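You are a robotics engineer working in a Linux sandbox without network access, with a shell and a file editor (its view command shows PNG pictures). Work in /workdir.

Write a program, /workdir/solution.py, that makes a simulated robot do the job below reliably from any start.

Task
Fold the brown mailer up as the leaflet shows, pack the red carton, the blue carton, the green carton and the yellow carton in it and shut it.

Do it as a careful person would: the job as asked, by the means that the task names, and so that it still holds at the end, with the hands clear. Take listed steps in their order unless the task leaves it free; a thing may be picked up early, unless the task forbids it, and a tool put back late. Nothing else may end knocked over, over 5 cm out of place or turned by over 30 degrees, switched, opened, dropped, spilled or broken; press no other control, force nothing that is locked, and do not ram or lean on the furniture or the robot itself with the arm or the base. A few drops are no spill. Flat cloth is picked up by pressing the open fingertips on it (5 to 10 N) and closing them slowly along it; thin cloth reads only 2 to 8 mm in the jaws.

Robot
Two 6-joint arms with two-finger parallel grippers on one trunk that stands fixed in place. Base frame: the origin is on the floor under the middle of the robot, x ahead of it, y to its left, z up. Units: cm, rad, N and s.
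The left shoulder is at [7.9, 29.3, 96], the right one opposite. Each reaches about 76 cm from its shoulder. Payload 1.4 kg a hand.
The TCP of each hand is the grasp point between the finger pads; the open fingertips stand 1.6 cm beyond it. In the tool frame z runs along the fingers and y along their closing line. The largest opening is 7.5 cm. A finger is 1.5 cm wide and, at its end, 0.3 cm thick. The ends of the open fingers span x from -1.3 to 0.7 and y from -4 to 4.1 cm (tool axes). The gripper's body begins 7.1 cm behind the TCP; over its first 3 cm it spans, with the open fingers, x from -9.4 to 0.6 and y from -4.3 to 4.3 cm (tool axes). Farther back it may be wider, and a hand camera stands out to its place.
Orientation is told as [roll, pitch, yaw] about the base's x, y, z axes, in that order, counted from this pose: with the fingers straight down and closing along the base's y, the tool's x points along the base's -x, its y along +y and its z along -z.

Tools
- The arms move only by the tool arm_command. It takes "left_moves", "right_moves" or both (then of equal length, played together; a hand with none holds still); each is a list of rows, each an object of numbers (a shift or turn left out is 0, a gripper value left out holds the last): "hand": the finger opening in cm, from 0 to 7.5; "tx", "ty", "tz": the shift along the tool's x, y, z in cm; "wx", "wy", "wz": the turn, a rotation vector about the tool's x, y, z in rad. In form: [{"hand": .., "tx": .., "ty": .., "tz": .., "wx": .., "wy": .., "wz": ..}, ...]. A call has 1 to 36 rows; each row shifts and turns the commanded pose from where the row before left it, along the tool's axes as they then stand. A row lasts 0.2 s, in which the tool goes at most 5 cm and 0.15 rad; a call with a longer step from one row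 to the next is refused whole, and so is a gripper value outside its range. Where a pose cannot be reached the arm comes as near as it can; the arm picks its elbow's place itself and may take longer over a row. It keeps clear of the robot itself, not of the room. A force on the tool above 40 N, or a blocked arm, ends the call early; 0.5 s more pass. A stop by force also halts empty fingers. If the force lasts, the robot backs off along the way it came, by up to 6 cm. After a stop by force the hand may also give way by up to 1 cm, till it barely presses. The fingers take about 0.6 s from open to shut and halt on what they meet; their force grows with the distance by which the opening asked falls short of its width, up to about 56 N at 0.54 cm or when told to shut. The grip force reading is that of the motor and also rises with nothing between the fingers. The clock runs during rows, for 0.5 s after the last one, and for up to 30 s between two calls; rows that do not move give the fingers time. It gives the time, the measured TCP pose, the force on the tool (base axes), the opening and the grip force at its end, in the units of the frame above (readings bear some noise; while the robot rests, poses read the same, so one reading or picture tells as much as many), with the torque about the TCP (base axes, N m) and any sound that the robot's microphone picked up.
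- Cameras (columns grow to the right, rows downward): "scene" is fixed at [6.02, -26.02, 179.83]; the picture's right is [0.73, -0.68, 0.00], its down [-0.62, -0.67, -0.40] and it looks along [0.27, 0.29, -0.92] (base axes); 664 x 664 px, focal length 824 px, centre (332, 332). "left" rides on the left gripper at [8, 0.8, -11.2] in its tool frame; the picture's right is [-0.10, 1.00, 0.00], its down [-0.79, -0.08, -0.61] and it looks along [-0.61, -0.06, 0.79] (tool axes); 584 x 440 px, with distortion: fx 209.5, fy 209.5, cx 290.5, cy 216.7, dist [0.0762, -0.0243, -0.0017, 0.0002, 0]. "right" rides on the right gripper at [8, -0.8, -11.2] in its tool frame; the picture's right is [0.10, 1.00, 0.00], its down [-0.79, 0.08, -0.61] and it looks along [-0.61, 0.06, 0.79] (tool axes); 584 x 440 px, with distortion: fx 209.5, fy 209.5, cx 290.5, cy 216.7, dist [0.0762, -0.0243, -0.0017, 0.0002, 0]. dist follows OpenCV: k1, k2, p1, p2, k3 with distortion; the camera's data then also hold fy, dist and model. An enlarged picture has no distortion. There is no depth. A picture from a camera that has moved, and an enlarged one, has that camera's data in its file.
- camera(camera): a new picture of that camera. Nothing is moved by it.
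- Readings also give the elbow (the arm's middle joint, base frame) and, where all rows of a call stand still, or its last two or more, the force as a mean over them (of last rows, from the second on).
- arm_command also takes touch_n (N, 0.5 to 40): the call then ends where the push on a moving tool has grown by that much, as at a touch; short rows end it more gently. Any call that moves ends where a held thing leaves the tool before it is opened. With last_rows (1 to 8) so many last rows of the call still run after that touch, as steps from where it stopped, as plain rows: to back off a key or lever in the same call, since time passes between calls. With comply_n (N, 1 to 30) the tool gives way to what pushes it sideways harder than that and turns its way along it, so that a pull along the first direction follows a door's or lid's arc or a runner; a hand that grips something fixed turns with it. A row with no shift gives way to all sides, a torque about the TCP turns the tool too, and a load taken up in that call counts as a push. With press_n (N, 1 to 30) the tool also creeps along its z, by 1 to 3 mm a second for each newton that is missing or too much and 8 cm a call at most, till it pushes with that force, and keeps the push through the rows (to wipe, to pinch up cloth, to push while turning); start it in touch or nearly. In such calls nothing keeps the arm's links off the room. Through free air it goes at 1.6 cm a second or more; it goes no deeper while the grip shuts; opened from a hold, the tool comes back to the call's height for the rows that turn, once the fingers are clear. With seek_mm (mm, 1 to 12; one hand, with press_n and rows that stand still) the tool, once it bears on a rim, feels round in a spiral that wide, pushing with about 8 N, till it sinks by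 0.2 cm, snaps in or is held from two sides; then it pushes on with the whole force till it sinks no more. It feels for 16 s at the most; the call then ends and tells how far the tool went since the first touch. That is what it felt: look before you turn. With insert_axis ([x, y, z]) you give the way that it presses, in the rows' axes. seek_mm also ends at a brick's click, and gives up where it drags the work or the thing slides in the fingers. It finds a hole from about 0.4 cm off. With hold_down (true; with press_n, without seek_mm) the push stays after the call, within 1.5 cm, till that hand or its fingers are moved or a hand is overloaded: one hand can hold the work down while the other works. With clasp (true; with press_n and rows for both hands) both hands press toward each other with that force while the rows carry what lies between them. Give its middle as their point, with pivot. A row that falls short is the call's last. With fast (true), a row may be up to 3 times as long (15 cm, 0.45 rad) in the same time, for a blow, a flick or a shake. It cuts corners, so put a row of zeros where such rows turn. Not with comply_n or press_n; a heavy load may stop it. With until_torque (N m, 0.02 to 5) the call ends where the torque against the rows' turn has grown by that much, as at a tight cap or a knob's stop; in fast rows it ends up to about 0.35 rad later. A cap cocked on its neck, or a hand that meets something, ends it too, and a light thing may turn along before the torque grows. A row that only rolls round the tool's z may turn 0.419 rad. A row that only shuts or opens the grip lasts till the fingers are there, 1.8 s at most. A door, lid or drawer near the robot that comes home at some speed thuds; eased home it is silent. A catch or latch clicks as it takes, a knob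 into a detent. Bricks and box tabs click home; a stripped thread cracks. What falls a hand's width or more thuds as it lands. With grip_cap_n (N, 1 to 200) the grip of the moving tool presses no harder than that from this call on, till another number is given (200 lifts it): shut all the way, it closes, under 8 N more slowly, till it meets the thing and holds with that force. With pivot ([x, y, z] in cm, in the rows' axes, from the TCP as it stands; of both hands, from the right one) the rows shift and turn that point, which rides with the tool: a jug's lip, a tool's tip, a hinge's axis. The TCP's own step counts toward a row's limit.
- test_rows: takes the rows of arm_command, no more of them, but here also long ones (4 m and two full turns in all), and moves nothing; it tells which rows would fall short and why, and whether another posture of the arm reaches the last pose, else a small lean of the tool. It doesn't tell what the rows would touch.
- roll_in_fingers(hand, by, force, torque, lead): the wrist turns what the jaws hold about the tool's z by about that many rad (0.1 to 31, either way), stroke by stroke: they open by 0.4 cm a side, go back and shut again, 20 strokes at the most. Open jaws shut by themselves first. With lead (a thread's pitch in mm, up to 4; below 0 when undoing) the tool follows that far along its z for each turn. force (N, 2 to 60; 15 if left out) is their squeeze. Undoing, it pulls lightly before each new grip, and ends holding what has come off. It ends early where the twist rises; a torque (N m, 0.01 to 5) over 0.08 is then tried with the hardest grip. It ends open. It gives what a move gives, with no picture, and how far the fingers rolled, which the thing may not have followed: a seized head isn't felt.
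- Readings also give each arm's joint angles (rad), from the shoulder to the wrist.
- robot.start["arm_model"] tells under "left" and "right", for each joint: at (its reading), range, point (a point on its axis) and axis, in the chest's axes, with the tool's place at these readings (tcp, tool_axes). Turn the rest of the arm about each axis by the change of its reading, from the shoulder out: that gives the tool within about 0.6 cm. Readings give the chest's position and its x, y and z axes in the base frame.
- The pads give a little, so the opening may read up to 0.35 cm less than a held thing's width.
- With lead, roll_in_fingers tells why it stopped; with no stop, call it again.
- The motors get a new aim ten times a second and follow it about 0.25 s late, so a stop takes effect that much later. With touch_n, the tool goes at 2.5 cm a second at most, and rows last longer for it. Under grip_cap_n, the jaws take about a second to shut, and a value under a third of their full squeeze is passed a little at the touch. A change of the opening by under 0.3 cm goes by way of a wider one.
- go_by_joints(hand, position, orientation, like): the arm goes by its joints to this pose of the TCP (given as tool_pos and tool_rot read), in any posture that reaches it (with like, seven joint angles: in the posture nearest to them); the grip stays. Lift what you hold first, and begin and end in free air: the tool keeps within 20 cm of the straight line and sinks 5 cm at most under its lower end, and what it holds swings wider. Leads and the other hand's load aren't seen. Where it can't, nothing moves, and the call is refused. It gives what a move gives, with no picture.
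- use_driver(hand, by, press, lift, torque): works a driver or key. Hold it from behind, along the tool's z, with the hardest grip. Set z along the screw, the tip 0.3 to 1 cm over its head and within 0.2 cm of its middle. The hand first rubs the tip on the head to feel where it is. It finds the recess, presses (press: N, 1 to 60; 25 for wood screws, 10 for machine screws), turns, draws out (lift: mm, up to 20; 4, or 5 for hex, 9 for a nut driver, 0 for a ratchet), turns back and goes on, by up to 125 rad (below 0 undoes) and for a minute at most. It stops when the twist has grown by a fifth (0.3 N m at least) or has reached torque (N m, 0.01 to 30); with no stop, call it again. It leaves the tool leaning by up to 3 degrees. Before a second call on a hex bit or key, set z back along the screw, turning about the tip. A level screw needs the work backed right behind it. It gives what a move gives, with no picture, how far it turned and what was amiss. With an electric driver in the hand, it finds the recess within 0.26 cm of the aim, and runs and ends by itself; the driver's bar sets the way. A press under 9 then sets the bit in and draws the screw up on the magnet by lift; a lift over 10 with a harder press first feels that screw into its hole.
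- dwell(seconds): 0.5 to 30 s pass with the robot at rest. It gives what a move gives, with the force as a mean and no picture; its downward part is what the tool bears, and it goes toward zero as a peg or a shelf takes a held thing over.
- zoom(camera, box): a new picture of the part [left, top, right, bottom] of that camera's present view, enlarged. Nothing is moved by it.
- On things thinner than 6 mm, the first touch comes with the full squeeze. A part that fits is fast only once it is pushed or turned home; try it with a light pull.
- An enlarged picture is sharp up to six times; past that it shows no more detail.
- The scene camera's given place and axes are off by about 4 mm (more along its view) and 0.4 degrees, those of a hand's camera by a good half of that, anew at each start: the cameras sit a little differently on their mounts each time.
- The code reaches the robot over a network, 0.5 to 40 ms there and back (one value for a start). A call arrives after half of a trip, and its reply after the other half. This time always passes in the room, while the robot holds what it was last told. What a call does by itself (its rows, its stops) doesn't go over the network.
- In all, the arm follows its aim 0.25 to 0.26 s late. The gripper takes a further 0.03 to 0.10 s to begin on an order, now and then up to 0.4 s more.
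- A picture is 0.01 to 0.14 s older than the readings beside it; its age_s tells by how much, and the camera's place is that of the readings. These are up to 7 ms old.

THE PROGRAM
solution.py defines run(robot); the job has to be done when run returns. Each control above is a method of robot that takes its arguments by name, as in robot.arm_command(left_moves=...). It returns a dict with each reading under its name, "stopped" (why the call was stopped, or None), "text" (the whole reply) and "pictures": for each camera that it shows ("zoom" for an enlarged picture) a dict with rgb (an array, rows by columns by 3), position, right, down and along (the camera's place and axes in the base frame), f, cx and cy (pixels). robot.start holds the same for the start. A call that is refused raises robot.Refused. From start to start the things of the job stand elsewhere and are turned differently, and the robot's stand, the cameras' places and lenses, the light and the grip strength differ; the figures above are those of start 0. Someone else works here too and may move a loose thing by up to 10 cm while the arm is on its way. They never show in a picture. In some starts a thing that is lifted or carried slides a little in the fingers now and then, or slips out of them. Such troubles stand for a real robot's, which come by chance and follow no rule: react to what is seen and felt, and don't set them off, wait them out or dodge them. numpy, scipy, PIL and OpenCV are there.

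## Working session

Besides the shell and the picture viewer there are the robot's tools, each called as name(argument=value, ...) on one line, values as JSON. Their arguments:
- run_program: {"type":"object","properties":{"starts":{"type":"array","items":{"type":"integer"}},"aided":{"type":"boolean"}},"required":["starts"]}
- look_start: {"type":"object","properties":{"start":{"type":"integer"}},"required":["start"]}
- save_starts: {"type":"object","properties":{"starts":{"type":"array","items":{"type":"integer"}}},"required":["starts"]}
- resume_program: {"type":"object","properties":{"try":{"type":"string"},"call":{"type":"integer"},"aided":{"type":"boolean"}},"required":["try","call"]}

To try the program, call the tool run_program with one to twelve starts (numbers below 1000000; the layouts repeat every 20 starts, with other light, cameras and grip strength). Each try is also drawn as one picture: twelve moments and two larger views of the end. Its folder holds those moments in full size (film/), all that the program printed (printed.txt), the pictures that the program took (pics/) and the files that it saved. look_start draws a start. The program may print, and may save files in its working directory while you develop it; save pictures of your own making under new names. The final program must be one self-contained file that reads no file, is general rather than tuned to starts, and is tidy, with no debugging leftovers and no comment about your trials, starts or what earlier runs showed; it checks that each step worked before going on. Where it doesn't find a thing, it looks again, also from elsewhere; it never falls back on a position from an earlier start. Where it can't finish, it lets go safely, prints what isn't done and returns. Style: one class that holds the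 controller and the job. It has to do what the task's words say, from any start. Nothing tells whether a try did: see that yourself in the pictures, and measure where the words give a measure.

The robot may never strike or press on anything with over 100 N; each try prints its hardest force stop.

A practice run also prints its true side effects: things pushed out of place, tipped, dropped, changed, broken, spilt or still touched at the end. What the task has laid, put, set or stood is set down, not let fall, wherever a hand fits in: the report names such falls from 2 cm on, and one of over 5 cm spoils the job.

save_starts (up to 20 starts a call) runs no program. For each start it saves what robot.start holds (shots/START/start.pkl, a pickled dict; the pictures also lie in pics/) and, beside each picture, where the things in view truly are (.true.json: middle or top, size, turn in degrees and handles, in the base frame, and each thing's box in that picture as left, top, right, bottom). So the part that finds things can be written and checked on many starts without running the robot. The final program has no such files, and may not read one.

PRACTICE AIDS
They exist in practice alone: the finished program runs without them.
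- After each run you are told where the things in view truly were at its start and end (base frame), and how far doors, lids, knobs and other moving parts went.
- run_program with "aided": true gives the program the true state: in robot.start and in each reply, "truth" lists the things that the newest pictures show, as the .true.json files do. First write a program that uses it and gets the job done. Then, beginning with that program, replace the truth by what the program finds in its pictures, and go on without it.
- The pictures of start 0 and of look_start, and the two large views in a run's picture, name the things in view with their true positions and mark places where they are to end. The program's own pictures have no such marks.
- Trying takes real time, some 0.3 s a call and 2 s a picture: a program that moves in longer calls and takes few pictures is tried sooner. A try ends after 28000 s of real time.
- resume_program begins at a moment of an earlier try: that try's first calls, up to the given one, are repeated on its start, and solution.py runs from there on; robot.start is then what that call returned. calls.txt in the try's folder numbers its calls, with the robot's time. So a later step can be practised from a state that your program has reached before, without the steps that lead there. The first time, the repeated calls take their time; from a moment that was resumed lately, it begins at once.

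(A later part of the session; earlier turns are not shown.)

```bash
cd /workdir; cat src/a_see.py; cat src/c_see.py
```

```text
# A camera: place, axes (right, down, along), focal length, centre, distortion and picture size.
Camera = namedtuple('Camera', 'p R f centre dist size')

# A picture with its camera: colours, how brown and how light it is, and the depth of what blocks the view.
View = namedtuple('View', 'camera hsv brown light blocked')


def camera_of(picture):
    axes = np.column_stack([picture['right'], picture['down'], picture['along']])
    return Camera(np.array(picture['position'], float), Rotation.from_matrix(axes).as_matrix(),
                  vec(picture['f'], picture.get('fy', picture['f'])), vec(picture['cx'], picture['cy']) - 0.5,
                  picture.get('dist'), np.array(picture['rgb'].shape[1::-1]))


def mounted(lens, p, R, fit):
    """The camera of a hand that is at a pose."""
    return lens._replace(p=p + R @ (lens.p + fit[18:21]), R=R @ turn(*fit[21:]) @ lens.R)


def fit_arm(arm, sightings):
    """An arm's calibration, from pairs of joint readings and the place that its camera had."""
    stiffness = np.repeat([0.03, 0.2, 0.1, 0.3], 6)

    def misfit(fit):
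        errors = [stiffness * fit]
        for q, seen in sightings:
            p, R = true_pose(arm, q, fit)
            camera = mounted(arm.lens, p, R, fit)
            swing = seen.R @ camera.R.T
            errors += [seen.p + swing @ (p - camera.p) - p, 17 * cv2.Rodrigues(swing)[0][:, 0]]
        return np.concatenate(errors)
    now = misfit(arm.fit)
    slopes = np.column_stack([(misfit(arm.fit + step) - now) / 0.05 for step in 0.05 * np.eye(24)])
    return arm.fit - np.linalg.lstsq(slopes, now, rcond=None)[0]


def depth(camera, points):
    return (points - camera.p) @ camera.R[:, 2]


def project(camera, points):
    local = (points - camera.p) @ camera.R
    flat = local[..., :2] / np.maximum(local[..., 2:], 0.5)
    if camera.dist is not None:
        k1, k2, p1, p2, k3 = camera.dist
        r2 = np.minimum((flat ** 2).sum(-1, keepdims=True), 3.3)
        flat = flat * (1 + r2 * (k1 + r2 * (k2 + r2 * k3)) + 2 * (flat @ vec(p2, p1))[..., None]) + r2 * vec(p2, p1)
    return flat * camera.f + camera.centre


def grey_of(picture):
    """The colour that grey has for a camera, from a picture that is mostly grey."""
    rgb = cv2.blur(picture['rgb'].astype('f4'), (5, 5)).reshape(-1, 3)
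    rgb = rgb[rgb[:, 1] >= np.percentile(rgb[:, 1], 40)] + 1
    return np.median(rgb / rgb[:, 1:2], axis=0)


def view_of(picture, grey, camera, solids):
    """Prepares a picture.  `solids` are the corners of convex things that may block the view."""
    rgb = cv2.GaussianBlur(picture['rgb'].astype('f4') / grey, (0, 0), 0.7)
    blocked = np.full(rgb.shape[:2], 1e3, 'f4')
    for points in sorted(solids, key=lambda points: -depth(camera, points).min()):
        nearest = depth(camera, points).min()
        if nearest > 2:
            hull = cv2.convexHull(project(camera, points).astype('i4'))
            cv2.fillConvexPoly(blocked, hull, nearest)
            cv2.polylines(blocked, [hull], True, nearest, int(min(1 + camera.f[0] / nearest, 30)))
    brown = (rgb[..., 0] - rgb[..., 2]) / (rgb[..., 0] + rgb[..., 2] + 12)
    return View(camera, cv2.cvtColor(rgb, cv2.COLOR_RGB2HSV), np.clip(brown / 0.25, 0, 1.3),
                np.log(rgb.sum(2) + 30), blocked)


def sample(view, image, points):
    """An image's values where some points appear; nan outside the picture."""
    pixels = project(view.camera, points)
    return map_coordinates(image, [pixels[..., 1], pixels[..., 0]], order=1, cval=np.nan)


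def in_sight(view, points):
    return sample(view, view.blocked, points) > depth(view.camera, points) + 1


def first_hit(eye, points, shape):
    """The first panel on the ray to each point, and how far beyond the point it lies."""
    origins, axes = shape
    starts, rays = np.einsum('ki,kij->kj', eye - origins, axes)[:, None], unit(points - eye) @ axes
    reach = -starts[..., 2] / (rays[..., 2] + 1e-9)
    cells = np.clip((starts[..., :2] + reach[..., None] * rays[..., :2] + 30) * 10 + 0.5, 0, 599).astype(int)
    reach[(PANEL_MAP[cells[..., 1], cells[..., 0]] != np.arange(len(axes))[:, None]) | (reach < 0)] = np.inf
    return reach.argmin(0), reach.min(0) - np.linalg.norm(points - eye, axis=1)


def contours(view, shape):
    """Points on the visible edges of the mailer.

    With each come its outward normal across the line of sight, its panel, and whether it is on the silhouette.
    """
    origins, axes = shape
    panel, eye = EDGES.panel, view.camera.p
    points, along, out = (np.einsum('nij,nj->ni', axes[panel], part) for part in EDGES[1:])
    points += origins[panel]
    face, rays = axes[panel, :, 2], unit(points - eye)
    across = np.cross(rays, along)
    normals = unit(across) * np.sign(dot(across, out))[:, None]
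    near_face = -face * np.sign(dot(face, rays))[:, None]
    points += CARD / 2 * near_face * np.where(dot(near_face, normals) > 0, 1, 0.5)[:, None]
    behind, drop = first_hit(eye, points + 0.4 * normals, shape)
    distinct = (drop * np.abs(dot(face, rays)) > 1) | (np.abs(dot(axes[behind, :, 2], face)) < 0.7)
    seen = (distinct & (drop > -0.7) & (first_hit(eye, points, shape)[1] > -0.6)
            & (np.linalg.norm(across, axis=1) > 0.3) & in_sight(view, points))
    return points[seen], normals[seen], panel[seen], np.isinf(drop[seen])


def find_edges(view, points, normals, silhouette, radius):
    """How far along its normal the edge in the picture lies from each point, and how clear it is (0 to 1)."""
    step = np.maximum(radius / 7, 0.6 * depth(view.camera, points) / view.camera.f[0])
    probes = points[:, None] + (normals * step[:, None])[:, None] * np.arange(-11, 12)[:, None]
    brown, light = (np.diff(sample(view, image, probes)) for image in (view.brown, view.light))
    slopes = np.nan_to_num(np.where(silhouette[:, None], -brown, 1.5 * np.abs(light)))
    strength = np.lib.stride_tricks.sliding_window_view(slopes, 6, 1) @ vec(0.3, 0.7, 1, 1, 0.7, 0.3)
    before, middle, after = strength[:, :-2], strength[:, 1:-1], strength[:, 2:]
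    peaks = np.clip(middle, 0, 0.7) * (middle > np.maximum(before, after))
    best = np.arange(len(points)), (peaks * np.exp(-(np.arange(-7, 8) / 8) ** 2)).argmax(1)
    fine = np.clip((after - before)[best] / (4 * middle - 2 * before - 2 * after + 1e-9)[best], -0.5, 0.5)
    return (best[1] - 7 + fine) * step, np.clip((peaks[best] - 0.15) / 0.3, 0, 1)


def fit_edges(views, state, slack, camera_slack, radii):
    """Moves the mailer's model and the cameras so that its edges lie on those in the pictures.

    `state` is x, y, yaw and the hinges' angles; `slack` is how far each may be off, and
    `camera_slack` that of each camera, in cm and degrees.  Gives the new state and views,
    and for each view the number of silhouette points that match and the number in sight.
    """
    slack = np.r_[slack, np.repeat(camera_slack, 3)]
    moved, views, count = np.zeros(len(slack)), list(views), len(state)
    for radius in radii:
        shape = origins, axes = shape_of(state)
        pivots = origins + np.einsum('kij,kj->ki', axes, [panel.pivot for panel in PANELS.values()])
        hinges = np.einsum('kij,kj->ki', axes, [panel.axis for panel in PANELS.values()])
        rows, offsets, weights, matches = [], [], [], []
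        for k, view in enumerate(views):
            points, normals, panel, silhouette = contours(view, shape)
            offset, clear = find_edges(view, points, normals, silhouette, radius)
            row = np.zeros((len(points), len(slack)))
            row[:, :2] = normals[:, :2]
            row[:, 2] = np.radians(np.cross(points - frame(state)[0], normals)[:, 2])
            row[:, 3:count] = CARRIES[panel] * np.radians(
                np.cross(points, normals) @ hinges.T - normals @ np.cross(hinges, pivots).T)
            row[:, count + 6 * k:][:, :6] = -np.c_[normals, np.radians(np.cross(points - view.camera.p, normals))]
            rows.append(row * slack)
            offsets.append(offset)
            weights.append(clear * np.where(silhouette, 1, 0.3 * (radius < 0.8)))
            matches.append((((clear > 0) & (np.abs(offset) < 0.15))[silhouette].sum(), silhouette.sum()))
        rows, offsets, weights = map(np.concatenate, (rows, offsets, weights))
        change = np.zeros(len(slack))
        for scale in (radius / 2, radius / 4, radius / 5, radius / 5):
            weighted = rows.T * weights / (scale ** 2 + (offsets - rows @ change) ** 2) / 6
            change = np.linalg.solve(weighted @ rows + np.eye(len(slack)), weighted @ offsets - moved)
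        moved += change
        change *= slack
        state = state + change[:count]
        views = [view._replace(camera=view.camera._replace(p=view.camera.p + shift, R=turn(*swing) @ view.camera.R))
                 for view, (shift, swing) in zip(views, change[count:].reshape(-1, 2, 3))]
    return state, views, np.array(matches)


def search_pose(views, state, reach, swing):
    """The state, shifted and turned as far as need be, whose silhouette fits the pictures best."""
    shifts = np.array(list(product(np.arange(-reach, reach + 0.1, 1.2), repeat=2))) @ np.eye(2, 3)
    found = []
    for yaw in np.arange(-swing, swing + 1, 5):
        turned, score = np.r_[state[:2], state[2] + yaw, state[3:]], 0
        for view in views:
            points, normals, _, silhouette = contours(view._replace(blocked=view.blocked + 1e3), shape_of(turned))
            points, normals = points[silhouette][::2] + shifts[:, None], normals[silhouette][::2]
            inside, outside = (sample(view, view.brown, points + side * normals).clip(0.3, 0.7) for side in (-0.9, 0.9))
            score = score + np.nansum((inside - outside) * in_sight(view, points), axis=1)
        turned[:3] += shifts[np.argmax(score)]
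        found.append((np.max(score), turned))
    return max(found, key=lambda pair: pair[0])[1]


def fit_carton(view, colour, area):
    """The block on the table that best explains a patch of a carton's colour, after its misfit in cm."""
    hue, saturation, value = view.hsv.transpose(2, 0, 1)
    middle, spread, least = HUES[colour]
    mask = (np.abs((hue - middle + 180) % 360 - 180) < spread) & (saturation > least) & (value * saturation > 14)
    camera, fits = view.camera, [(np.inf, None)]
    pixels = np.argwhere(cv2.medianBlur(mask.astype('u1'), 3))[:, ::-1]
    rays = np.c_[(pixels - camera.centre) / camera.f, np.ones(len(pixels))] @ camera.R.T
    spots = (camera.p + rays * (TABLE + 1.5 - camera.p[2]) / np.minimum(rays[:, 2:], -1e-3))[:, :2]
    some = spots[((spots > area[0]) & (spots < area[1])).all(1)]
    if len(some) < 25:
        return fits[0]
    some = some[::len(some) // 300 + 1]
    centre = some[(np.linalg.norm(some - some[:, None], axis=2) < 4).sum(1).argmax()]
    for _ in range(3):
        near = np.linalg.norm(spots - centre, axis=1) < 6.5
        centre = spots[near].mean(0)
    ways = np.array([(cos(a), sin(a)) for a in range(0, 360, 10)]).T * depth(camera, vec(*centre, TABLE)) / camera.f[0]
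    extent = (pixels[near] @ ways).max(0)

    def misfit(pose, size):
        return (project(camera, block_points(Block(pose, size))) @ ways).max(0) - extent - 0.07
    for order, doubt in (((0, 1, 2), 1), ((0, 2, 1), 2.5), ((1, 2, 0), 3.5)):
        size = CARTON[list(order)]
        start = min((vec(*centre, yaw) for yaw in range(0, 180, 15)), key=lambda pose: misfit(pose, size).std())
        fit = least_squares(misfit, start, args=(size,), loss='soft_l1', f_scale=0.08, x_scale=(1, 1, 20))
        fits.append((np.abs(fit.fun).mean() * doubt, Block(fit.x, size)))
    return min(fits, key=lambda pair: pair[0])



    # ------------------------------------------------------------------ seeing

    def solids(self):
        """The corners of the robot's convex parts."""
        parts = [corners(vec(5, y, 82.9), vec(11.8, 6, 3)) for y in range(-36, 37, 12)]
        for s in SIDES:
            p, R = self.hand_pose(s)
            parts += [p + part @ R.T for part in hand_parts(self.width(s))]
            _, shoulder, elbow, wrist, hand, _ = forward(self.arm[s], self.read_joints(s))[2]
            parts += [np.r_[corners(a, 3.6), corners(b, 3.6)]
                      for a, b in ((shoulder, elbow), (elbow + 5 * Z, wrist), (wrist, hand))]
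        return parts

    def camera(self, eye):
        """A camera as it really stands, and its axes as the robot gives them."""
        if eye == SCENE:
            return self.scene, self.given_scene.R
        arm = self.arm[eye]
        return mounted(arm.lens, *self.hand_pose(eye), arm.fit), self.read_pose(eye)[1] @ arm.lens.R

    def view(self, eye, points=None):
        """Takes a picture: the whole one, or an enlarged one of the part that holds some points."""
        camera, given = self.camera(eye)
        if points is None:
            picture = self.robot.camera(camera=NAME[eye])['pictures'][NAME[eye]]
        else:
            pixels = project(camera, points)
            low = np.clip(pixels.min(0), 0, camera.size - 80)
            box = np.r_[low, np.clip(pixels.max(0), low + 80, camera.size)].astype(int).tolist()
            picture = self.robot.zoom(camera=NAME[eye], box=box)['pictures']['zoom']
        taken = camera_of(picture)
        return view_of(picture, self.grey[eye], taken._replace(p=camera.p, R=camera.R @ given.T @ taken.R), self.solids())

    def state(self):
        return np.r_[self.box, list(self.fold.values())]

    def eyes(self):
        """The scene camera and those of the hands that are not at work."""
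        return [SCENE] + [s for s in SIDES if not self.arm[s].way_out]

    def mailer_views(self, margin):
        origins, axes = shape_of(self.state())
        points = origins[EDGES.panel] + np.einsum('nij,nj->ni', axes[EDGES.panel], EDGES.point)
        return [self.view(eye, np.vstack([corners(point, vec(margin, margin, 1)) for point in points[::8]]))
                for eye in self.eyes()]

    def look(self, *hinges):
        self.mailer_views(3)

    def park(self, s, x=26, y=44, z=23):
        """Takes a hand out to its side of the robot."""
        self.go(s, self.to_box(s, vec(x, s * y, TABLE + z))._replace(grip=7.5))

    def find_blank(self, camera_slack=(0, 0)):
        """Finds the flat blank; with some slack, also corrects the scene camera's place by it."""
        flat = np.zeros(len(HINGES))
        for spot in ((26, 44, 23), (16, 52, 30), (36, 40, 30), (30, 30, 34)):
            for s in SIDES:
                self.park(s, *spot)
            view = self.view(SCENE, corners(vec(41, 0, TABLE), vec(32, 40, 0)))
            state = search_pose([view], np.r_[34, 0, 0, flat], 24, 50)
            state, (view,), ((matched, seen),) = fit_edges(
                [view], state, np.r_[30, 30, 90, flat], camera_slack, (2, 1.4, 1, 0.6, 0.4, 0.4))
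            if matched > max(0.8 * seen, 70):
                self.box, self.scene = state[:3], view.camera
                return self.note_table()
        raise RuntimeError('the mailer was not found')

    def note_table(self):
        """Notes the area in which the blank and the cartons lie."""
        origin, axes = frame(self.box)
        points = np.vstack([origin + EDGES.point @ axes.T, *map(block_points, self.cartons.values())])[:, :2]
        self.table = np.array([points.min(0), points.max(0)])

    def viewpoint(self, s, target, distance, *angles):
        """The waypoint from which a hand's camera looks past the fingers at a point."""
        mirror = vec(1, s, 1)
        R = mirror[:, None] * stance(*angles) * mirror
        return self.to_box(s, target - R @ (distance * vec(-0.25, 0, 0.97) + self.arm[s].lens.p), R)._replace(grip=7.5)

    def calibrate(self, s):
        """Learns where a hand really is from pictures of the flat blank, taken in many postures."""
        arm, sightings = self.arm[s], []
        target = self.to_base(s, Way(vec(5, 1, 0))).p
        for distance, *angles in POSTURES:
            way = self.viewpoint(s, target, distance, *angles)
            way = next((raised for raised in (way._replace(p=way.p + up * Z) for up in range(0, 13, 2))
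                        if raised.p[2] > 8 and self.room(s, raised, None) > 3.5), None)
            if way is None or self.strain(s, way) > 25:
                continue
            self.go(s, way, wait=0.4)
            _, (view,), ((matched, seen),) = fit_edges(
                [self.view(s)], self.state(), 0 * self.state(), (2, 6), (4, 3, 2, 1.4, 1, 0.6, 0.4, 0.4))
            if matched > max(0.85 * seen, 70):
                sightings.append((self.read_joints(s), view.camera))
                arm.fit = fit_arm(arm, sightings)
        self.go(s, Way(self.aim(s).p + 6 * Z))
        return len(sightings) >= 9

    def survey(self):
        """Finds the blank, calibrates both hands on it, and finds the cartons."""
        self.find_blank((0.5, 0.5))
        for s in SIDES:
            for _ in range(3):
                before, enough = self.box, self.calibrate(s)
                self.find_blank()
                if enough and np.abs(self.box - before).max() < 0.4:
                    break
                self.arm[s].fit[:] = 0
            else:
                raise RuntimeError(f'the {NAME[s]} hand could not be calibrated')
        self.free_hands()
        self.find_cartons()
        self.note_table()

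    def carton_area(self):
        return self.table + vec(-1, 1)[:, None] * vec(10, 20)

    def find_cartons(self, colours=COLOURS):
        """Finds cartons with the scene camera; the hands look from several places for those that are hidden."""
        area = self.carton_area()
        best = {colour: self.see_carton(SCENE, colour, self.cartons.get(colour)) for colour in colours}
        for spot, eye in [(None, SCENE), *product((None, vec(0, 3, 0), vec(10, 16, 0), vec(-2, 16, 0)), SIDES)]:
            missing = [colour for colour in colours if best[colour][0] > (0.12 if spot is None else 0.25)]
            if not missing:
                break
            if spot is not None:
                self.approach(eye, self.viewpoint(eye, self.to_base(eye, Way(spot)).p, 40, -60, 15, 15))
            wide = self.view(eye, corners(vec(*area.mean(0), TABLE), vec(*np.ptp(area, axis=0) / 2, 0)))
            for colour in missing:
                found = self.see_carton(eye, colour, fit_carton(wide, colour, area)[1])
                best[colour] = min(best[colour], found, key=lambda pair: pair[0])
            if spot is not None:
                self.withdraw(eye)
        for colour, (misfit, carton) in best.items():
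            if misfit > 0.7:
                raise RuntimeError(f'the {colour} carton was not found')
            self.cartons[colour] = carton

    def see_carton(self, eye, colour, guess):
        """Takes a close look at where a carton should be.  Gives the misfit and the block that is seen."""
        if guess is None:
            return np.inf, None
        view = self.view(eye, corners(frame(guess.pose)[0] + Z, vec(6, 6, 2)))
        return fit_carton(view, colour, self.carton_area())
```

```bash
cd /workdir; cat src/d_fold.py; cat src/e_pack.py
```

```text
    # ------------------------------------------------------------------ holding the mailer

    def press_down(self, s, u, v, force=23):
        """Holds the mailer by pressing a part of it on the table."""
        if self.arm[s].holds == (u, v):
            return
        self.withdraw(s)
        R, p = stance(inward=8), vec(u, v, CARD)
        self.approach(s, Way(p + 11 * Z + 2 * V, R, 0), Way(p + 3.5 * Z, R))
        self.go(s, Way(p), Way(force=-force * Z), step=0.6)
        self.arm[s].holds = (u, v)

    def pinch(self, s, part):
        """Shuts the fingers and checks that card is between them."""
        self.arm[s].holds = part
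        self.go(s, Way(grip=0), wait=0.6, grip_cap_n=200)
        if not 0.12 < self.width(s) < 0.8:
            raise InterruptedError(f'the fingers missed the {part}')

    def carry(self, s, pose):
        """Slides the pinched mailer to a pose."""
        way = self.aim(s)
        self.box = np.array(pose)
        self.go(s, way, step=0.8, carrying=True)

    def hold_front(self, s):
        """Holds the mailer in its place by its upright front wall."""
        if self.arm[s].holds == 'front' and self.width(s) > 0.12:
            return
        self.free_hands()
        R, hinge = stance(-90, inward=42), vec(-HALF_U, 2.5, CARD / 2)
        p = arc(hinge, -U, Z, 3.5, self.fold['front'])
        self.approach(s, Way(vec(-6, 14, 12), stance(-70, inward=35), 4), Way(p + 4 * Z, R))
        self.go(s, Way(p), step=1.5)
        self.pinch(s, 'front')
        self.carry(s, self.work)
        self.go(s, Way(force=-12 * Z))
        self.look()

    def lid_grip(self, angle, out=0.0):
        """The pinch on the side of the lid, or `out` cm short of it, with the back wall at an angle."""
        R = stance(-90, inward=70)
        way = Way(vec(HALF_U, 6.2, 8) - out * R[:, 2], R)
        way = swung(way, BACK_HINGE + WALL * Z, turn(y=-self.fold['lid']))
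        return swung(way, BACK_HINGE, turn(y=90 - angle))

    def hold_lid(self, s):
        """Pinches the upright lid between its hinge and its wing."""
        if self.arm[s].holds == 'lid' and self.width(s) > 0.12:
            return
        self.free_hands()
        angle = self.fold['back']
        self.approach(s, self.lid_grip(angle, 11)._replace(grip=5))
        self.go(s, self.lid_grip(angle), step=2)
        self.pinch(s, 'lid')

    def free_hands(self):
        """Takes both hands off the mailer, and looks how it lies then."""
        busy = any(self.arm[s].way_out for s in SIDES)
        for s in sorted(SIDES, key=lambda s: self.arm[s].holds is not None):
            self.withdraw(s)
        if busy:
            self.look()

    # ------------------------------------------------------------------ back and front walls

    def pry_ear(self, s, push):
        """Lifts a back ear off the table by the friction of a fingertip pushed against its edge."""
        def at(radius, angle):
            return arc(vec(7.3, EAR_V + 0.25, 0), V, Z, radius, angle)
        self.approach(s, Way(at(EAR + 0.8, 0) + 6 * Z, stance(), 0))
        self.go(s, Way(at(EAR + 0.7, 0) + Z), step=2)
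        self.go(s, Way(at(EAR + 0.5, 0)), Way(force=-4.5 * Z), step=0.4)
        self.move({s: [Way(at(EAR, 0), force=vec(0, -min(push, 8), -4.5))],
                   -s: [Way(force=vec(0, -0.35 * push, -24))]}, step=0.4, wait=0.4)
        self.go(s, *[Way(at(EAR, a), force=-np.interp(a, [27, 42], [push, 3.2]) * V)
                     for a in (7, 15, 22, 28, 35, 42)], step=0.35, wait=1)
        self.move({s: [Way(at(EAR + 1, 0) + 3.7 * Z, force=0 * Z)], -s: [Way(force=-23 * Z)]}, step=1)

    def lift_back(self, s, attempt):
        """Starts the back wall's crease by its ear, and draws the blank to the work place by it."""
        ear = ('back ear', s)
        self.press_down(-s, 6.5, 5)
        if self.fold[ear] < 10:
            return self.pry_ear(s, 10.5 + min(attempt, 4) / 2 if self.fold[ear] < 5 else 6)

        def lower_finger(p, R, grip):
            return Way(p - R[:, 1] * grip / 2, R, grip)
        flat, R = stance(inward=30), stance(ahead=-15, inward=30)
        p = arc(vec(7, EAR_V, CARD / 2), V, Z, 1.5, 60)
        R = stance(ahead=-15 + self.strain(s, Way(p, R)), inward=30)
        self.approach(s, lower_finger(vec(7, 14.8, 5), flat, 4))
        self.go(s, lower_finger(vec(7, 13.8, 0.35), flat, 4), step=1.5)
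        self.go(s, lower_finger(vec(7, 12, 0.35), flat, 4), *[lower_finger(p, R, g) for g in (4, 3, 2, 1, 0)], step=0.8)
        self.pinch(s, 'ear')
        self.withdraw(-s)

        def raised(angle, out=0):
            return swung(Way(p - out * R[:, 2], R), BACK_HINGE, turn(y=-angle))
        self.go(s, *map(raised, np.linspace(10, 68, 6)), step=0.6, wait=4, carrying=True)
        self.go(s, *map(raised, (57, 46, 36)), step=0.8, carrying=True)
        self.arm[s].way_out = [raised(36, 7)]
        self.carry(s, self.work)
        self.fold.update({'back': 35, ear: 30})

    def crease(self, s, wall, way, angle):
        """Presses a wall down to an angle and keeps it there while the crease sets.

        `way` is where the fingertip is at that angle if it has not slipped.
        """
        end, force, held = END[wall], 5, 0
        for _ in range(11):
            self.go(s, way._replace(force=vec(-end * (0.8 + 0.15 * force), 0, -force)), step=1, wait=1)
            u, _, z = arc(0, end * U, Z, 4.7, angle) + self.tip(s) - way.p
            short = angle - np.degrees(np.arctan2(z, end * u))
            force = np.clip(force + np.clip(1.5 * short, -4, 8), 0, 31)
            held += short < 2
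            if held == 4:
                break

    def fold_back(self, s, angle):
        """Folds the back wall far over, so that it springs back to upright."""
        def touch(radius, angle, force=0.0, v=-3, inward=8, ahead=-6):
            normal = arc(0, Z, -U, 1, angle)
            p = arc(BACK_HINGE + v * V, U, Z, radius, angle) + 0.6 * U - CARD / 2 * normal
            return Way(p, stance(0, ahead, inward), 0, force * normal)
        self.press_down(-s, 0, 16.8)
        self.look()
        start = self.fold['back'] + 0.7 * self.fold['lid'] - 13
        self.approach(s, touch(17, start + 20, 0, 18, 50, 25), touch(17, start, 0, 13, 50, 28))
        self.go(s, touch(17, start, 0, 5.8, 50, 28), step=2.5)
        self.go(s, *[touch(17, a, 0, 5.8, 50, (110 - a) / 3.3) for a in np.linspace(start, 86, 5)[1:]], step=1.5)
        self.arm[s].way_out = [Way(vec(11, 5, 11), stance(inward=25)), Way(vec(10, 19, 13))]
        self.go(s, touch(16, 88, 0, 2, 35, -3), touch(11, 90, 0, -2, 28, -4), step=1.5)
        crank = [touch(9.5, 95, 1, -3, 24, -4), touch(9, 102, 1.8, -3, 18, -3), touch(9, 112, 2, -3, 12, -3),
                 touch(8.5, 122, 2.2), touch(7, 131, 2.5), touch(4.9, 137, 4)]
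        self.go(s, *crank, step=1)
        self.crease(s, 'back', touch(4.7, angle), angle)
        self.go(s, *[way._replace(force=0 * Z) for way in crank[::-1]], touch(10, 82, 0, 0, 22, 0), step=1.2)
        self.fold.update({'back': 86, ('back ear', LEFT): -25, ('back ear', RIGHT): -25})

    def lift_front(self, s):
        """Starts the front wall's crease.  Pressing the back wall down tips it up, so that it can be pinched."""
        def grip(slope, angle, out=0):
            hinge = arc(BACK_HINGE + 3.5 * V, -U, Z, 2 * HALF_U, slope)
            return Way(arc(hinge, -U, Z, 3.2 + out, angle), stance(-90, 90 - max(angle, 45), 20))
        self.press_down(-s, 8.5, 5.5, 10)
        self.fold['base'] = self.fold['back'] = self.fold['back'] - 3
        self.look()
        slope = self.fold['base']
        start = slope + self.fold['front']
        self.approach(s, Way(vec(-9, 16, 15), stance(-60, 25, 25), 7), grip(slope, start, 6))
        self.go(s, grip(slope, start), step=1.2)
        self.pinch(s, 'front')
        self.withdraw(-s)
        self.go(s, grip(slope, 45), grip(slope / 2, 62), grip(7, 77), grip(4, 90), grip(2, 102),
                step=0.8, wait=2.5, carrying=True)
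        self.go(s, grip(1, 85), grip(0, 70), grip(0, 58), step=0.9, carrying=True)
        self.arm[s].way_out = [grip(0, 60, 5), Way(vec(-8, 15, 13), stance(-60, 15, 25))]
        self.fold.update({'front': 52, 'base': 0})
        self.carry(s, self.work)

    def fold_front(self, s, angle):
        """Folds the front wall far over, so that it springs back to upright."""
        def touch(radius, angle, force=0.0):
            normal = arc(0, Z, U, 1, angle)
            p = arc(vec(-HALF_U, -3.5, CARD / 2), -U, Z, radius, angle) - 0.25 * U - CARD / 2 * normal + 0.2 * Z
            return Way(p, stance(-90, np.interp(angle, [55, 100], [20, 10]), 20), 0, force * normal)
        self.press_down(-s, 0, 16.8)
        self.look()
        rest = self.fold['front']
        start = touch(4.6, rest - 20)
        self.approach(s, Way(vec(-8, 14, 13), stance(-60, 15, 25), 0), Way(start.p + vec(0, 2, 6), start.R))
        self.go(s, start, step=2)
        self.go(s, *[touch(4.5, a, min((a - rest) / 12, 3.8)) for a in np.linspace(rest, 135, 5)], step=0.9)
        self.look()
        self.crease(s, 'front', touch(4.7, angle), angle)
        self.go(s, *[touch(4.6, a) for a in (135, 110, 85, 65)], step=1.2)
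        self.fold.update({'front': 86, ('front ear', LEFT): -25, ('front ear', RIGHT): -25})

    # ------------------------------------------------------------------ ears and side walls

    def fold_ear(self, s, wall, angle):
        """Pushes an ear round its hinge with the shut fingers."""
        end, ear = END[wall], (wall + ' ear', s)
        up = arc(0, end * U, Z, 1, self.fold[wall])
        inside = np.cross(up, end * V)
        hinge = vec(end * HALF_U, EAR_V, CARD / 2) + 2.4 * up

        def touch(a):
            p = arc(hinge, V, inside, 3.4, a) - arc(0, inside, -V, 0.5, a)
            if wall == 'front':
                return Way(p, stance(-90, inward=35), 0)
            return Way(p, turn(z=np.interp(a, [-30, 20, 120], [-8, 10, 55])) @ stance(inward=47), 0)

        def push(a):
            return touch(a)._replace(force=arc(0, inside, -V, 1.3, a))
        self.hold_front(-s)
        first = min(self.fold[ear], 60)
        start = touch(max(first - 25, -65))
        self.approach(s, Way(start.p + vec(0, 5, 6), start.R, 0))
        self.go(s, Way(start.p + vec(end, 2.5, 1.5)), start, step=2)
        self.go(s, *map(push, np.linspace(first, angle, 8)), step=1, wait=3)
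        self.go(s, touch(110)._replace(force=0 * Z), touch(80), touch(50), step=1.5)
        self.arm[s].way_out = [Way(touch(50).p + vec(0, 4, 5), touch(50).R)]
        self.fold[ear] = 75

    def reach_under(self, s, u):
        """Puts the shut fingers under a side flap, for which the other hand lifts the mailer a little."""
        held = self.aim(-s)
        self.approach(s, Way(vec(u, 24, 6), stance(inward=45), 0))
        if self.fold['outer', s] < 12:
            self.go(-s, Way(force=0 * Z), swung(Way(held.p + 1.5 * Z, held.R), HALF_V * V, turn(x=-3)), step=1)
        self.go(s, Way(vec(u, 22, 0.5)), Way(vec(u, 18.5, 0.5)), step=1.5)
        self.go(-s, held, Way(force=-12 * Z), step=1)
        self.fold['outer', s] = max(self.fold['outer', s], 6)
        self.look()

    def roll_wall(self, s):
        """Raises a side flap and rolls its end over the ears and down into the box."""
        u, ahead = -2.3, 18
        foot, curl = vec(u, HALF_V, CARD / 2), self.fold['top', s] + self.fold['inner', s]

        def touch(wall, end, force, inward=0):
            """On the flap's end, with the outer wall and the end at these angles from the table."""
            normal, over = arc(0, Z, -V, 1, end), 0.62 * (end > 180)
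            p = arc(arc(foot, V, Z, WALL, wall) - over * V, V, Z, 4.2 - over, end) - 0.35 * normal
            return Way(p, stance(0, ahead * min(wall / 60, 1), inward), 0, force * normal)

        def straddle(wall, end, force):
            """The same, with the other fingertip behind the outer wall."""
            inner = touch(wall, end, force)
            outer = arc(foot, V, Z, np.interp(end - wall, [55, 105, 165], [4.85, 3, 1.8]), wall)
            return pads(inner.p, outer - arc(0, Z, -V, 0.33, wall), stance(0, ahead)[:, 2], inner.force * Z)
        self.hold_front(-s)
        if curl < 60:
            self.reach_under(s, u)
            self.go(s, *[touch(a, a + curl, 1.4, lean) for a, lean in ((20, 45), (40, 45), (60, 40), (78, 30), (95, 25))],
                    step=1)
            self.go(s, touch(90, max(120, 95 + curl), 2.3, 30), step=0.7)
        else:
            start = straddle(self.fold['outer', s] - 8, self.fold['outer', s] + curl - 25, 0)
            self.approach(s, start._replace(p=start.p - 7 * start.R[:, 2]))
            self.go(s, start, *[straddle(a, a + curl - 12, 0) for a in np.linspace(self.fold['outer', s], 90, 4)], step=1)
        self.arm[s].way_out = [Way(vec(u - 2, 9, 12), stance(0, ahead)), Way(vec(-4, 18, 14))]
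        self.go(s, *[straddle(90, a, 2.5) for a in (145, 170, 195, 210, 225, 240, 250) if a > 80 + curl], step=0.4)
        self.fold.update({('outer', s): 90, ('top', s): 80, ('inner', s): 100,
                          ('front ear', s): 90, ('back ear', s): 90})
        # Squeezing the walls together brings the tab to its slot; drawing the pinch down drives it in.
        for lift in (0.1, 0.3, 0.3):
            self.go(s, Way(vec(u, 8.5, self.tip(s)[2] + lift), stance(0, ahead), 0, 0 * Z), step=0.3, wait=0.8)
            if self.width(s) < 1.1:
                break
        clicks = self.clicks
        for force in (10, 18, 26):
            if self.clicks == clicks:
                self.go(s, Way(force=-force * Z), wait=0.6, grip_cap_n=12)
        self.go(s, Way(force=0 * Z), Way(grip=3), wait=0.4)

    def press_tab(self, s):
        """Presses on the top of a rolled side wall, to drive its tab into the slot."""
        R, p = stance(inward=30), vec(-3, 8.3, 5.75)
        self.approach(s, Way(p + vec(0, 2, 5), R, 0))
        trim = self.settle(s, Way(p + 0.7 * Z), step=1.5)
        self.go(s, Way(p), Way(force=trim + vec(0, -1, -10)), step=0.4, wait=0.6)

    def fold_side(self, s):
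        clicks = self.clicks
        if self.fold['top', s] + self.fold['inner', s] < 165:
            self.roll_wall(s)
        else:
            self.press_tab(s)
        if self.clicks > clicks:
            self.latched.add(s)

    # ------------------------------------------------------------------ cartons

    def obstacles(self, but):
        """Blocks that a hand must keep out of: robot, leaflet, mailer and all cartons but one."""
        far = self.table[1, 0]
        blocks = [Block(vec(0, 0, 0), vec(36, 200, 13)), Block(vec(far + 11.5, 0, 0), vec(20, 200, 7)),
                  Block(vec(far + 14.5, 0, 0), vec(20, 200, 30))]
        blocks += [carton for colour, carton in self.cartons.items() if colour != but]
        if self.fold['back'] > 45:
            lid = self.box + (HALF_U - 0.4) * vec(cos(self.box[2]), sin(self.box[2]), 0)
            blocks += [Block(self.box, vec(11.5, 19, 6.3)), Block(lid, vec(2.5, 25.5, 15)), Block(lid, vec(3.5, 16, 21))]
        return blocks

    def room(self, s, way, colour):
        """How far a hand at a waypoint is from everything but one carton."""
        p, R, grip, _ = self.to_base(s, way)
        points = p + hand_points(grip) @ R.T
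        return min(gap(points, block) for block in self.obstacles(colour))

    def route(self, s, start, goal, colour):
        """Waypoints that take a hand to a goal, round the side of the mailer if need be."""
        def room(ways):
            return min(self.room(s, between(a, b, part), colour)
                       for a, b in zip([start] + ways, ways) for part in (0.2, 0.4, 0.6, 0.8, 1))
        routes = [[goal]] + [[way._replace(p=vec(way.p[0], max(way.p[1], v), way.p[2])) for way in (start, goal)] + [goal]
                             for v in (17, 20, 23, 26)]
        return max(routes, key=lambda ways: min(room(ways), 0.8))

    def grasps(self, s, colour, carton, packing):
        """The grasps by which a hand can take a carton, best first.  Only some will do for packing."""
        middle = self.to_box(s, frame(carton.pose)[0]).p + max(carton.size[2] - 1.15, 0.8) * Z
        yaw = s * (carton.pose[2] - self.box[2])
        if packing:
            choices = product((0,), (20, 12, 28, 35), (0, 180))
        else:
            choices = product((0, 12, -12, 24, -24), (15, 30, 40, 46), (0, 180, 90, 270))
        for skew, lean, side in choices:
            across = carton.size[0 if side % 180 else 1]
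            if across > 6 and abs(skew) > 15:
                continue
            R = turn(z=yaw + side + skew) @ stance(ahead=lean)
            for grip in (min(across + 2.6, 7.5), across + 1.2):
                way = Way(middle, R, grip)
                if self.room(s, way, colour) > 0.3 and self.strain(s, way) < (2 if packing else 5):
                    yield way
                    break

    def pick(self, s, colour, grasp):
        """Grasps a carton and lifts it a little."""
        above = grasp._replace(p=grasp.p + 5 * Z)
        self.approach(s, *self.route(s, self.aim(s)._replace(grip=7.5), above, colour))
        misfit, seen = self.see_carton(s, colour, self.cartons[colour])
        moved = seen.pose - self.cartons[colour].pose if seen else None
        if misfit > 0.4 or np.linalg.norm(moved[:2]) > 1 or abs(sin(moved[2])) > 0.12:
            raise InterruptedError(f'the {colour} carton is not where it was')
        grasp = grasp._replace(p=self.to_box(s, frame(seen.pose)[0]).p + grasp.p[2] * Z)
        self.go(s, grasp, step=1.2)
        self.go(s, Way(grip=0), wait=0.8, grip_cap_n=25)
        if self.width(s) < 1.5:
            raise InterruptedError(f'the fingers missed the {colour} carton')
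        self.arm[s].holds = colour
        lifted = Way(grasp.p + 3 * Z, grasp.R, self.width(s))
        self.go(s, Way(lifted.p), step=1.2, carrying=True)
        return lifted

    def bring(self, s, colour, start, goal, *onward):
        """Carries a carton low over the table to a goal, and on through further waypoints."""
        ways = [Way(way.p, way.R) for way in (*self.route(s, start, goal._replace(grip=start.grip), colour), *onward)]
        self.go(s, *ways, step=2.5, carrying=True)

    def put_down(self, s, way):
        """Sets the held carton down and opens the fingers a little."""
        self.go(s, Way(way.p, way.R), step=0.7, carrying=True)
        self.go(s, Way(grip=min(self.width(s) + 0.85, 7.5)), wait=0.4, grip_cap_n=200)
        self.arm[s].holds = None

    def shift_carton(self, colour, spots):
        """Moves a carton to the first of some spots where it can be picked up well for packing."""
        carton = self.cartons[colour]
        for s in self.hands_for(colour):
            grasp = next(self.grasps(s, colour, carton, False), None)
            for spot, spin in product(spots if grasp else (), (0, -30, 30, -60, 60, -90, 90)):
                there = Block(vec(*spot, carton.pose[2] + s * spin), carton.size)
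                place = Way(self.to_box(s, frame(there.pose)[0]).p + (grasp.p[2] + 0.1) * Z,
                            turn(z=spin) @ grasp.R, grasp.grip)
                if (min(gap(block_points(there), block) for block in self.obstacles(colour)) > 1
                        and self.room(s, place, colour) > 0.3 and self.strain(s, place) < 3
                        and any(self.grasps(s, colour, there, True))):
                    self.bring(s, colour, self.pick(s, colour, grasp), place._replace(p=place.p + 3 * Z))
                    self.arm[s].way_out = [Way(place.p + 7 * Z)]
                    self.put_down(s, place)
                    self.cartons[colour] = there
                    return True
        return False

    def hands_for(self, colour):
        """Both hands, the one on a carton's side of the mailer first."""
        return SIDES if self.to_box(LEFT, frame(self.cartons[colour].pose)[0]).p[1] > 0 else SIDES[::-1]

    def in_the_way(self, block, work):
        """Whether the blank would meet a block on its way to a work place, or the hands there."""
        points = block_points(block)
        poses = [self.box + part * (work - self.box) for part in (0.4, 0.7, 1)]
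        blocks = [Block(pose, size) for pose in poses for size in (vec(10.6, 41.2, 3), vec(19, 26.5, 3))]
        return min(gap(points, other) for other in blocks + [Block(work, vec(7, 45, 3))]) < 0.5

    def choose_work_place(self):
        """Picks where to fold: well on the table, square to the robot and, if possible, clear of the cartons."""
        nearest = max(35.0, self.box[0] - 4.5)
        places = [vec(x, y, 0) for x in (nearest, nearest + 1.5)
                  for y in np.linspace(self.table[0, 1] + 17.5, self.table[1, 1] - 17.5, 15)]
        self.work = min(places, key=lambda place: place[0] + 0.05 * place[1] ** 2 + 0.1 * abs(place[1] - self.box[1])
                        + 4 * sum(self.in_the_way(carton, place) for carton in self.cartons.values()))

    def clear_away(self, colour):
        """Moves a carton out of the work place, to the nearest free spot."""
        carton, (origin, axes) = self.cartons[colour], frame(self.box)
        blank = [(origin + panel.outline @ axes.T)[:, :2].astype('f4') for panel in PANELS.values()]
        spots = [vec(x, y) for x, y in product(*[np.arange(low + 2.5, high - 2.4, 1.0) for low, high in self.table.T])
                 if max(cv2.pointPolygonTest(outline, (x, y), True) for outline in blank) < -4
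                 and not self.in_the_way(Block(vec(x, y, 0), vec(6, 6, 2)), self.work)]
        return self.shift_carton(colour, sorted(spots, key=lambda spot: np.linalg.norm(spot - carton.pose[:2]))[:60])

    def is_packed(self, colour):
        """Whether a carton lies in the box, clear of where wings and tuck come down."""
        u, v, z = np.array([self.to_box(LEFT, p).p for p in block_points(self.cartons[colour])]).T
        return u.min() > -4.45 and u.max() < 5.5 and np.abs(v).max() < 7.45 and z.max() < 4

    def pack(self, colour):
        """Puts a carton in the next free quarter of the box, or first where it is easier to take."""
        carton = self.cartons[colour]
        for s in self.hands_for(colour):
            grasp = next(self.grasps(s, colour, carton, True), None)
            if grasp:
                break
        else:
            s = self.hands_for(colour)[0]
            spots = [self.to_base(s, Way(vec(u, v, 0))).p[:2] for v in (16, 18) for u in (0, -3, 3, 12)]
            if not self.shift_carton(colour, spots):
                raise RuntimeError(f'the {colour} carton cannot be reached')
            return
        others = [self.to_box(s, frame(other.pose)[0]).p[:2] for name, other in self.cartons.items() if name != colour]
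        u, v, ahead = max(((1.8, 3.5, 13), (-2.1, 3.5, -8), (1.8, -3.5, 13), (-2.1, -3.5, -8)),
                          key=lambda slot: min([2.5] + [np.linalg.norm(other - slot[:2]) for other in others]))
        lean = np.degrees(np.arccos(-grasp.R[2, 2]))
        level, R, low = stance(-90, 0, lean), stance(-90, ahead, lean), grasp.p[2]
        beside, over = Way(vec(-1.5, 15.5, low + 7.3), level), Way(vec(min(u, -0.3), v, low + 7.3), R)
        self.bring(s, colour, self.pick(s, colour, grasp), Way(vec(-1.5, 16.5, low + 3), level), beside, over)
        self.arm[s].way_out = [Way(vec(u, v, low) + 4 * turn(y=-ahead) @ Z), over, beside]
        self.settle(s, Way(vec(u - 0.03 * ahead, v, low + 2.9)), step=1.2, carrying=True)
        self.put_down(s, Way(vec(u, v, low + CARD + 0.35), R))
        self.cartons[colour] = Block(vec(*self.to_base(s, Way(vec(u, v, 0))).p[:2], self.box[2] + 90), carton.size)
```

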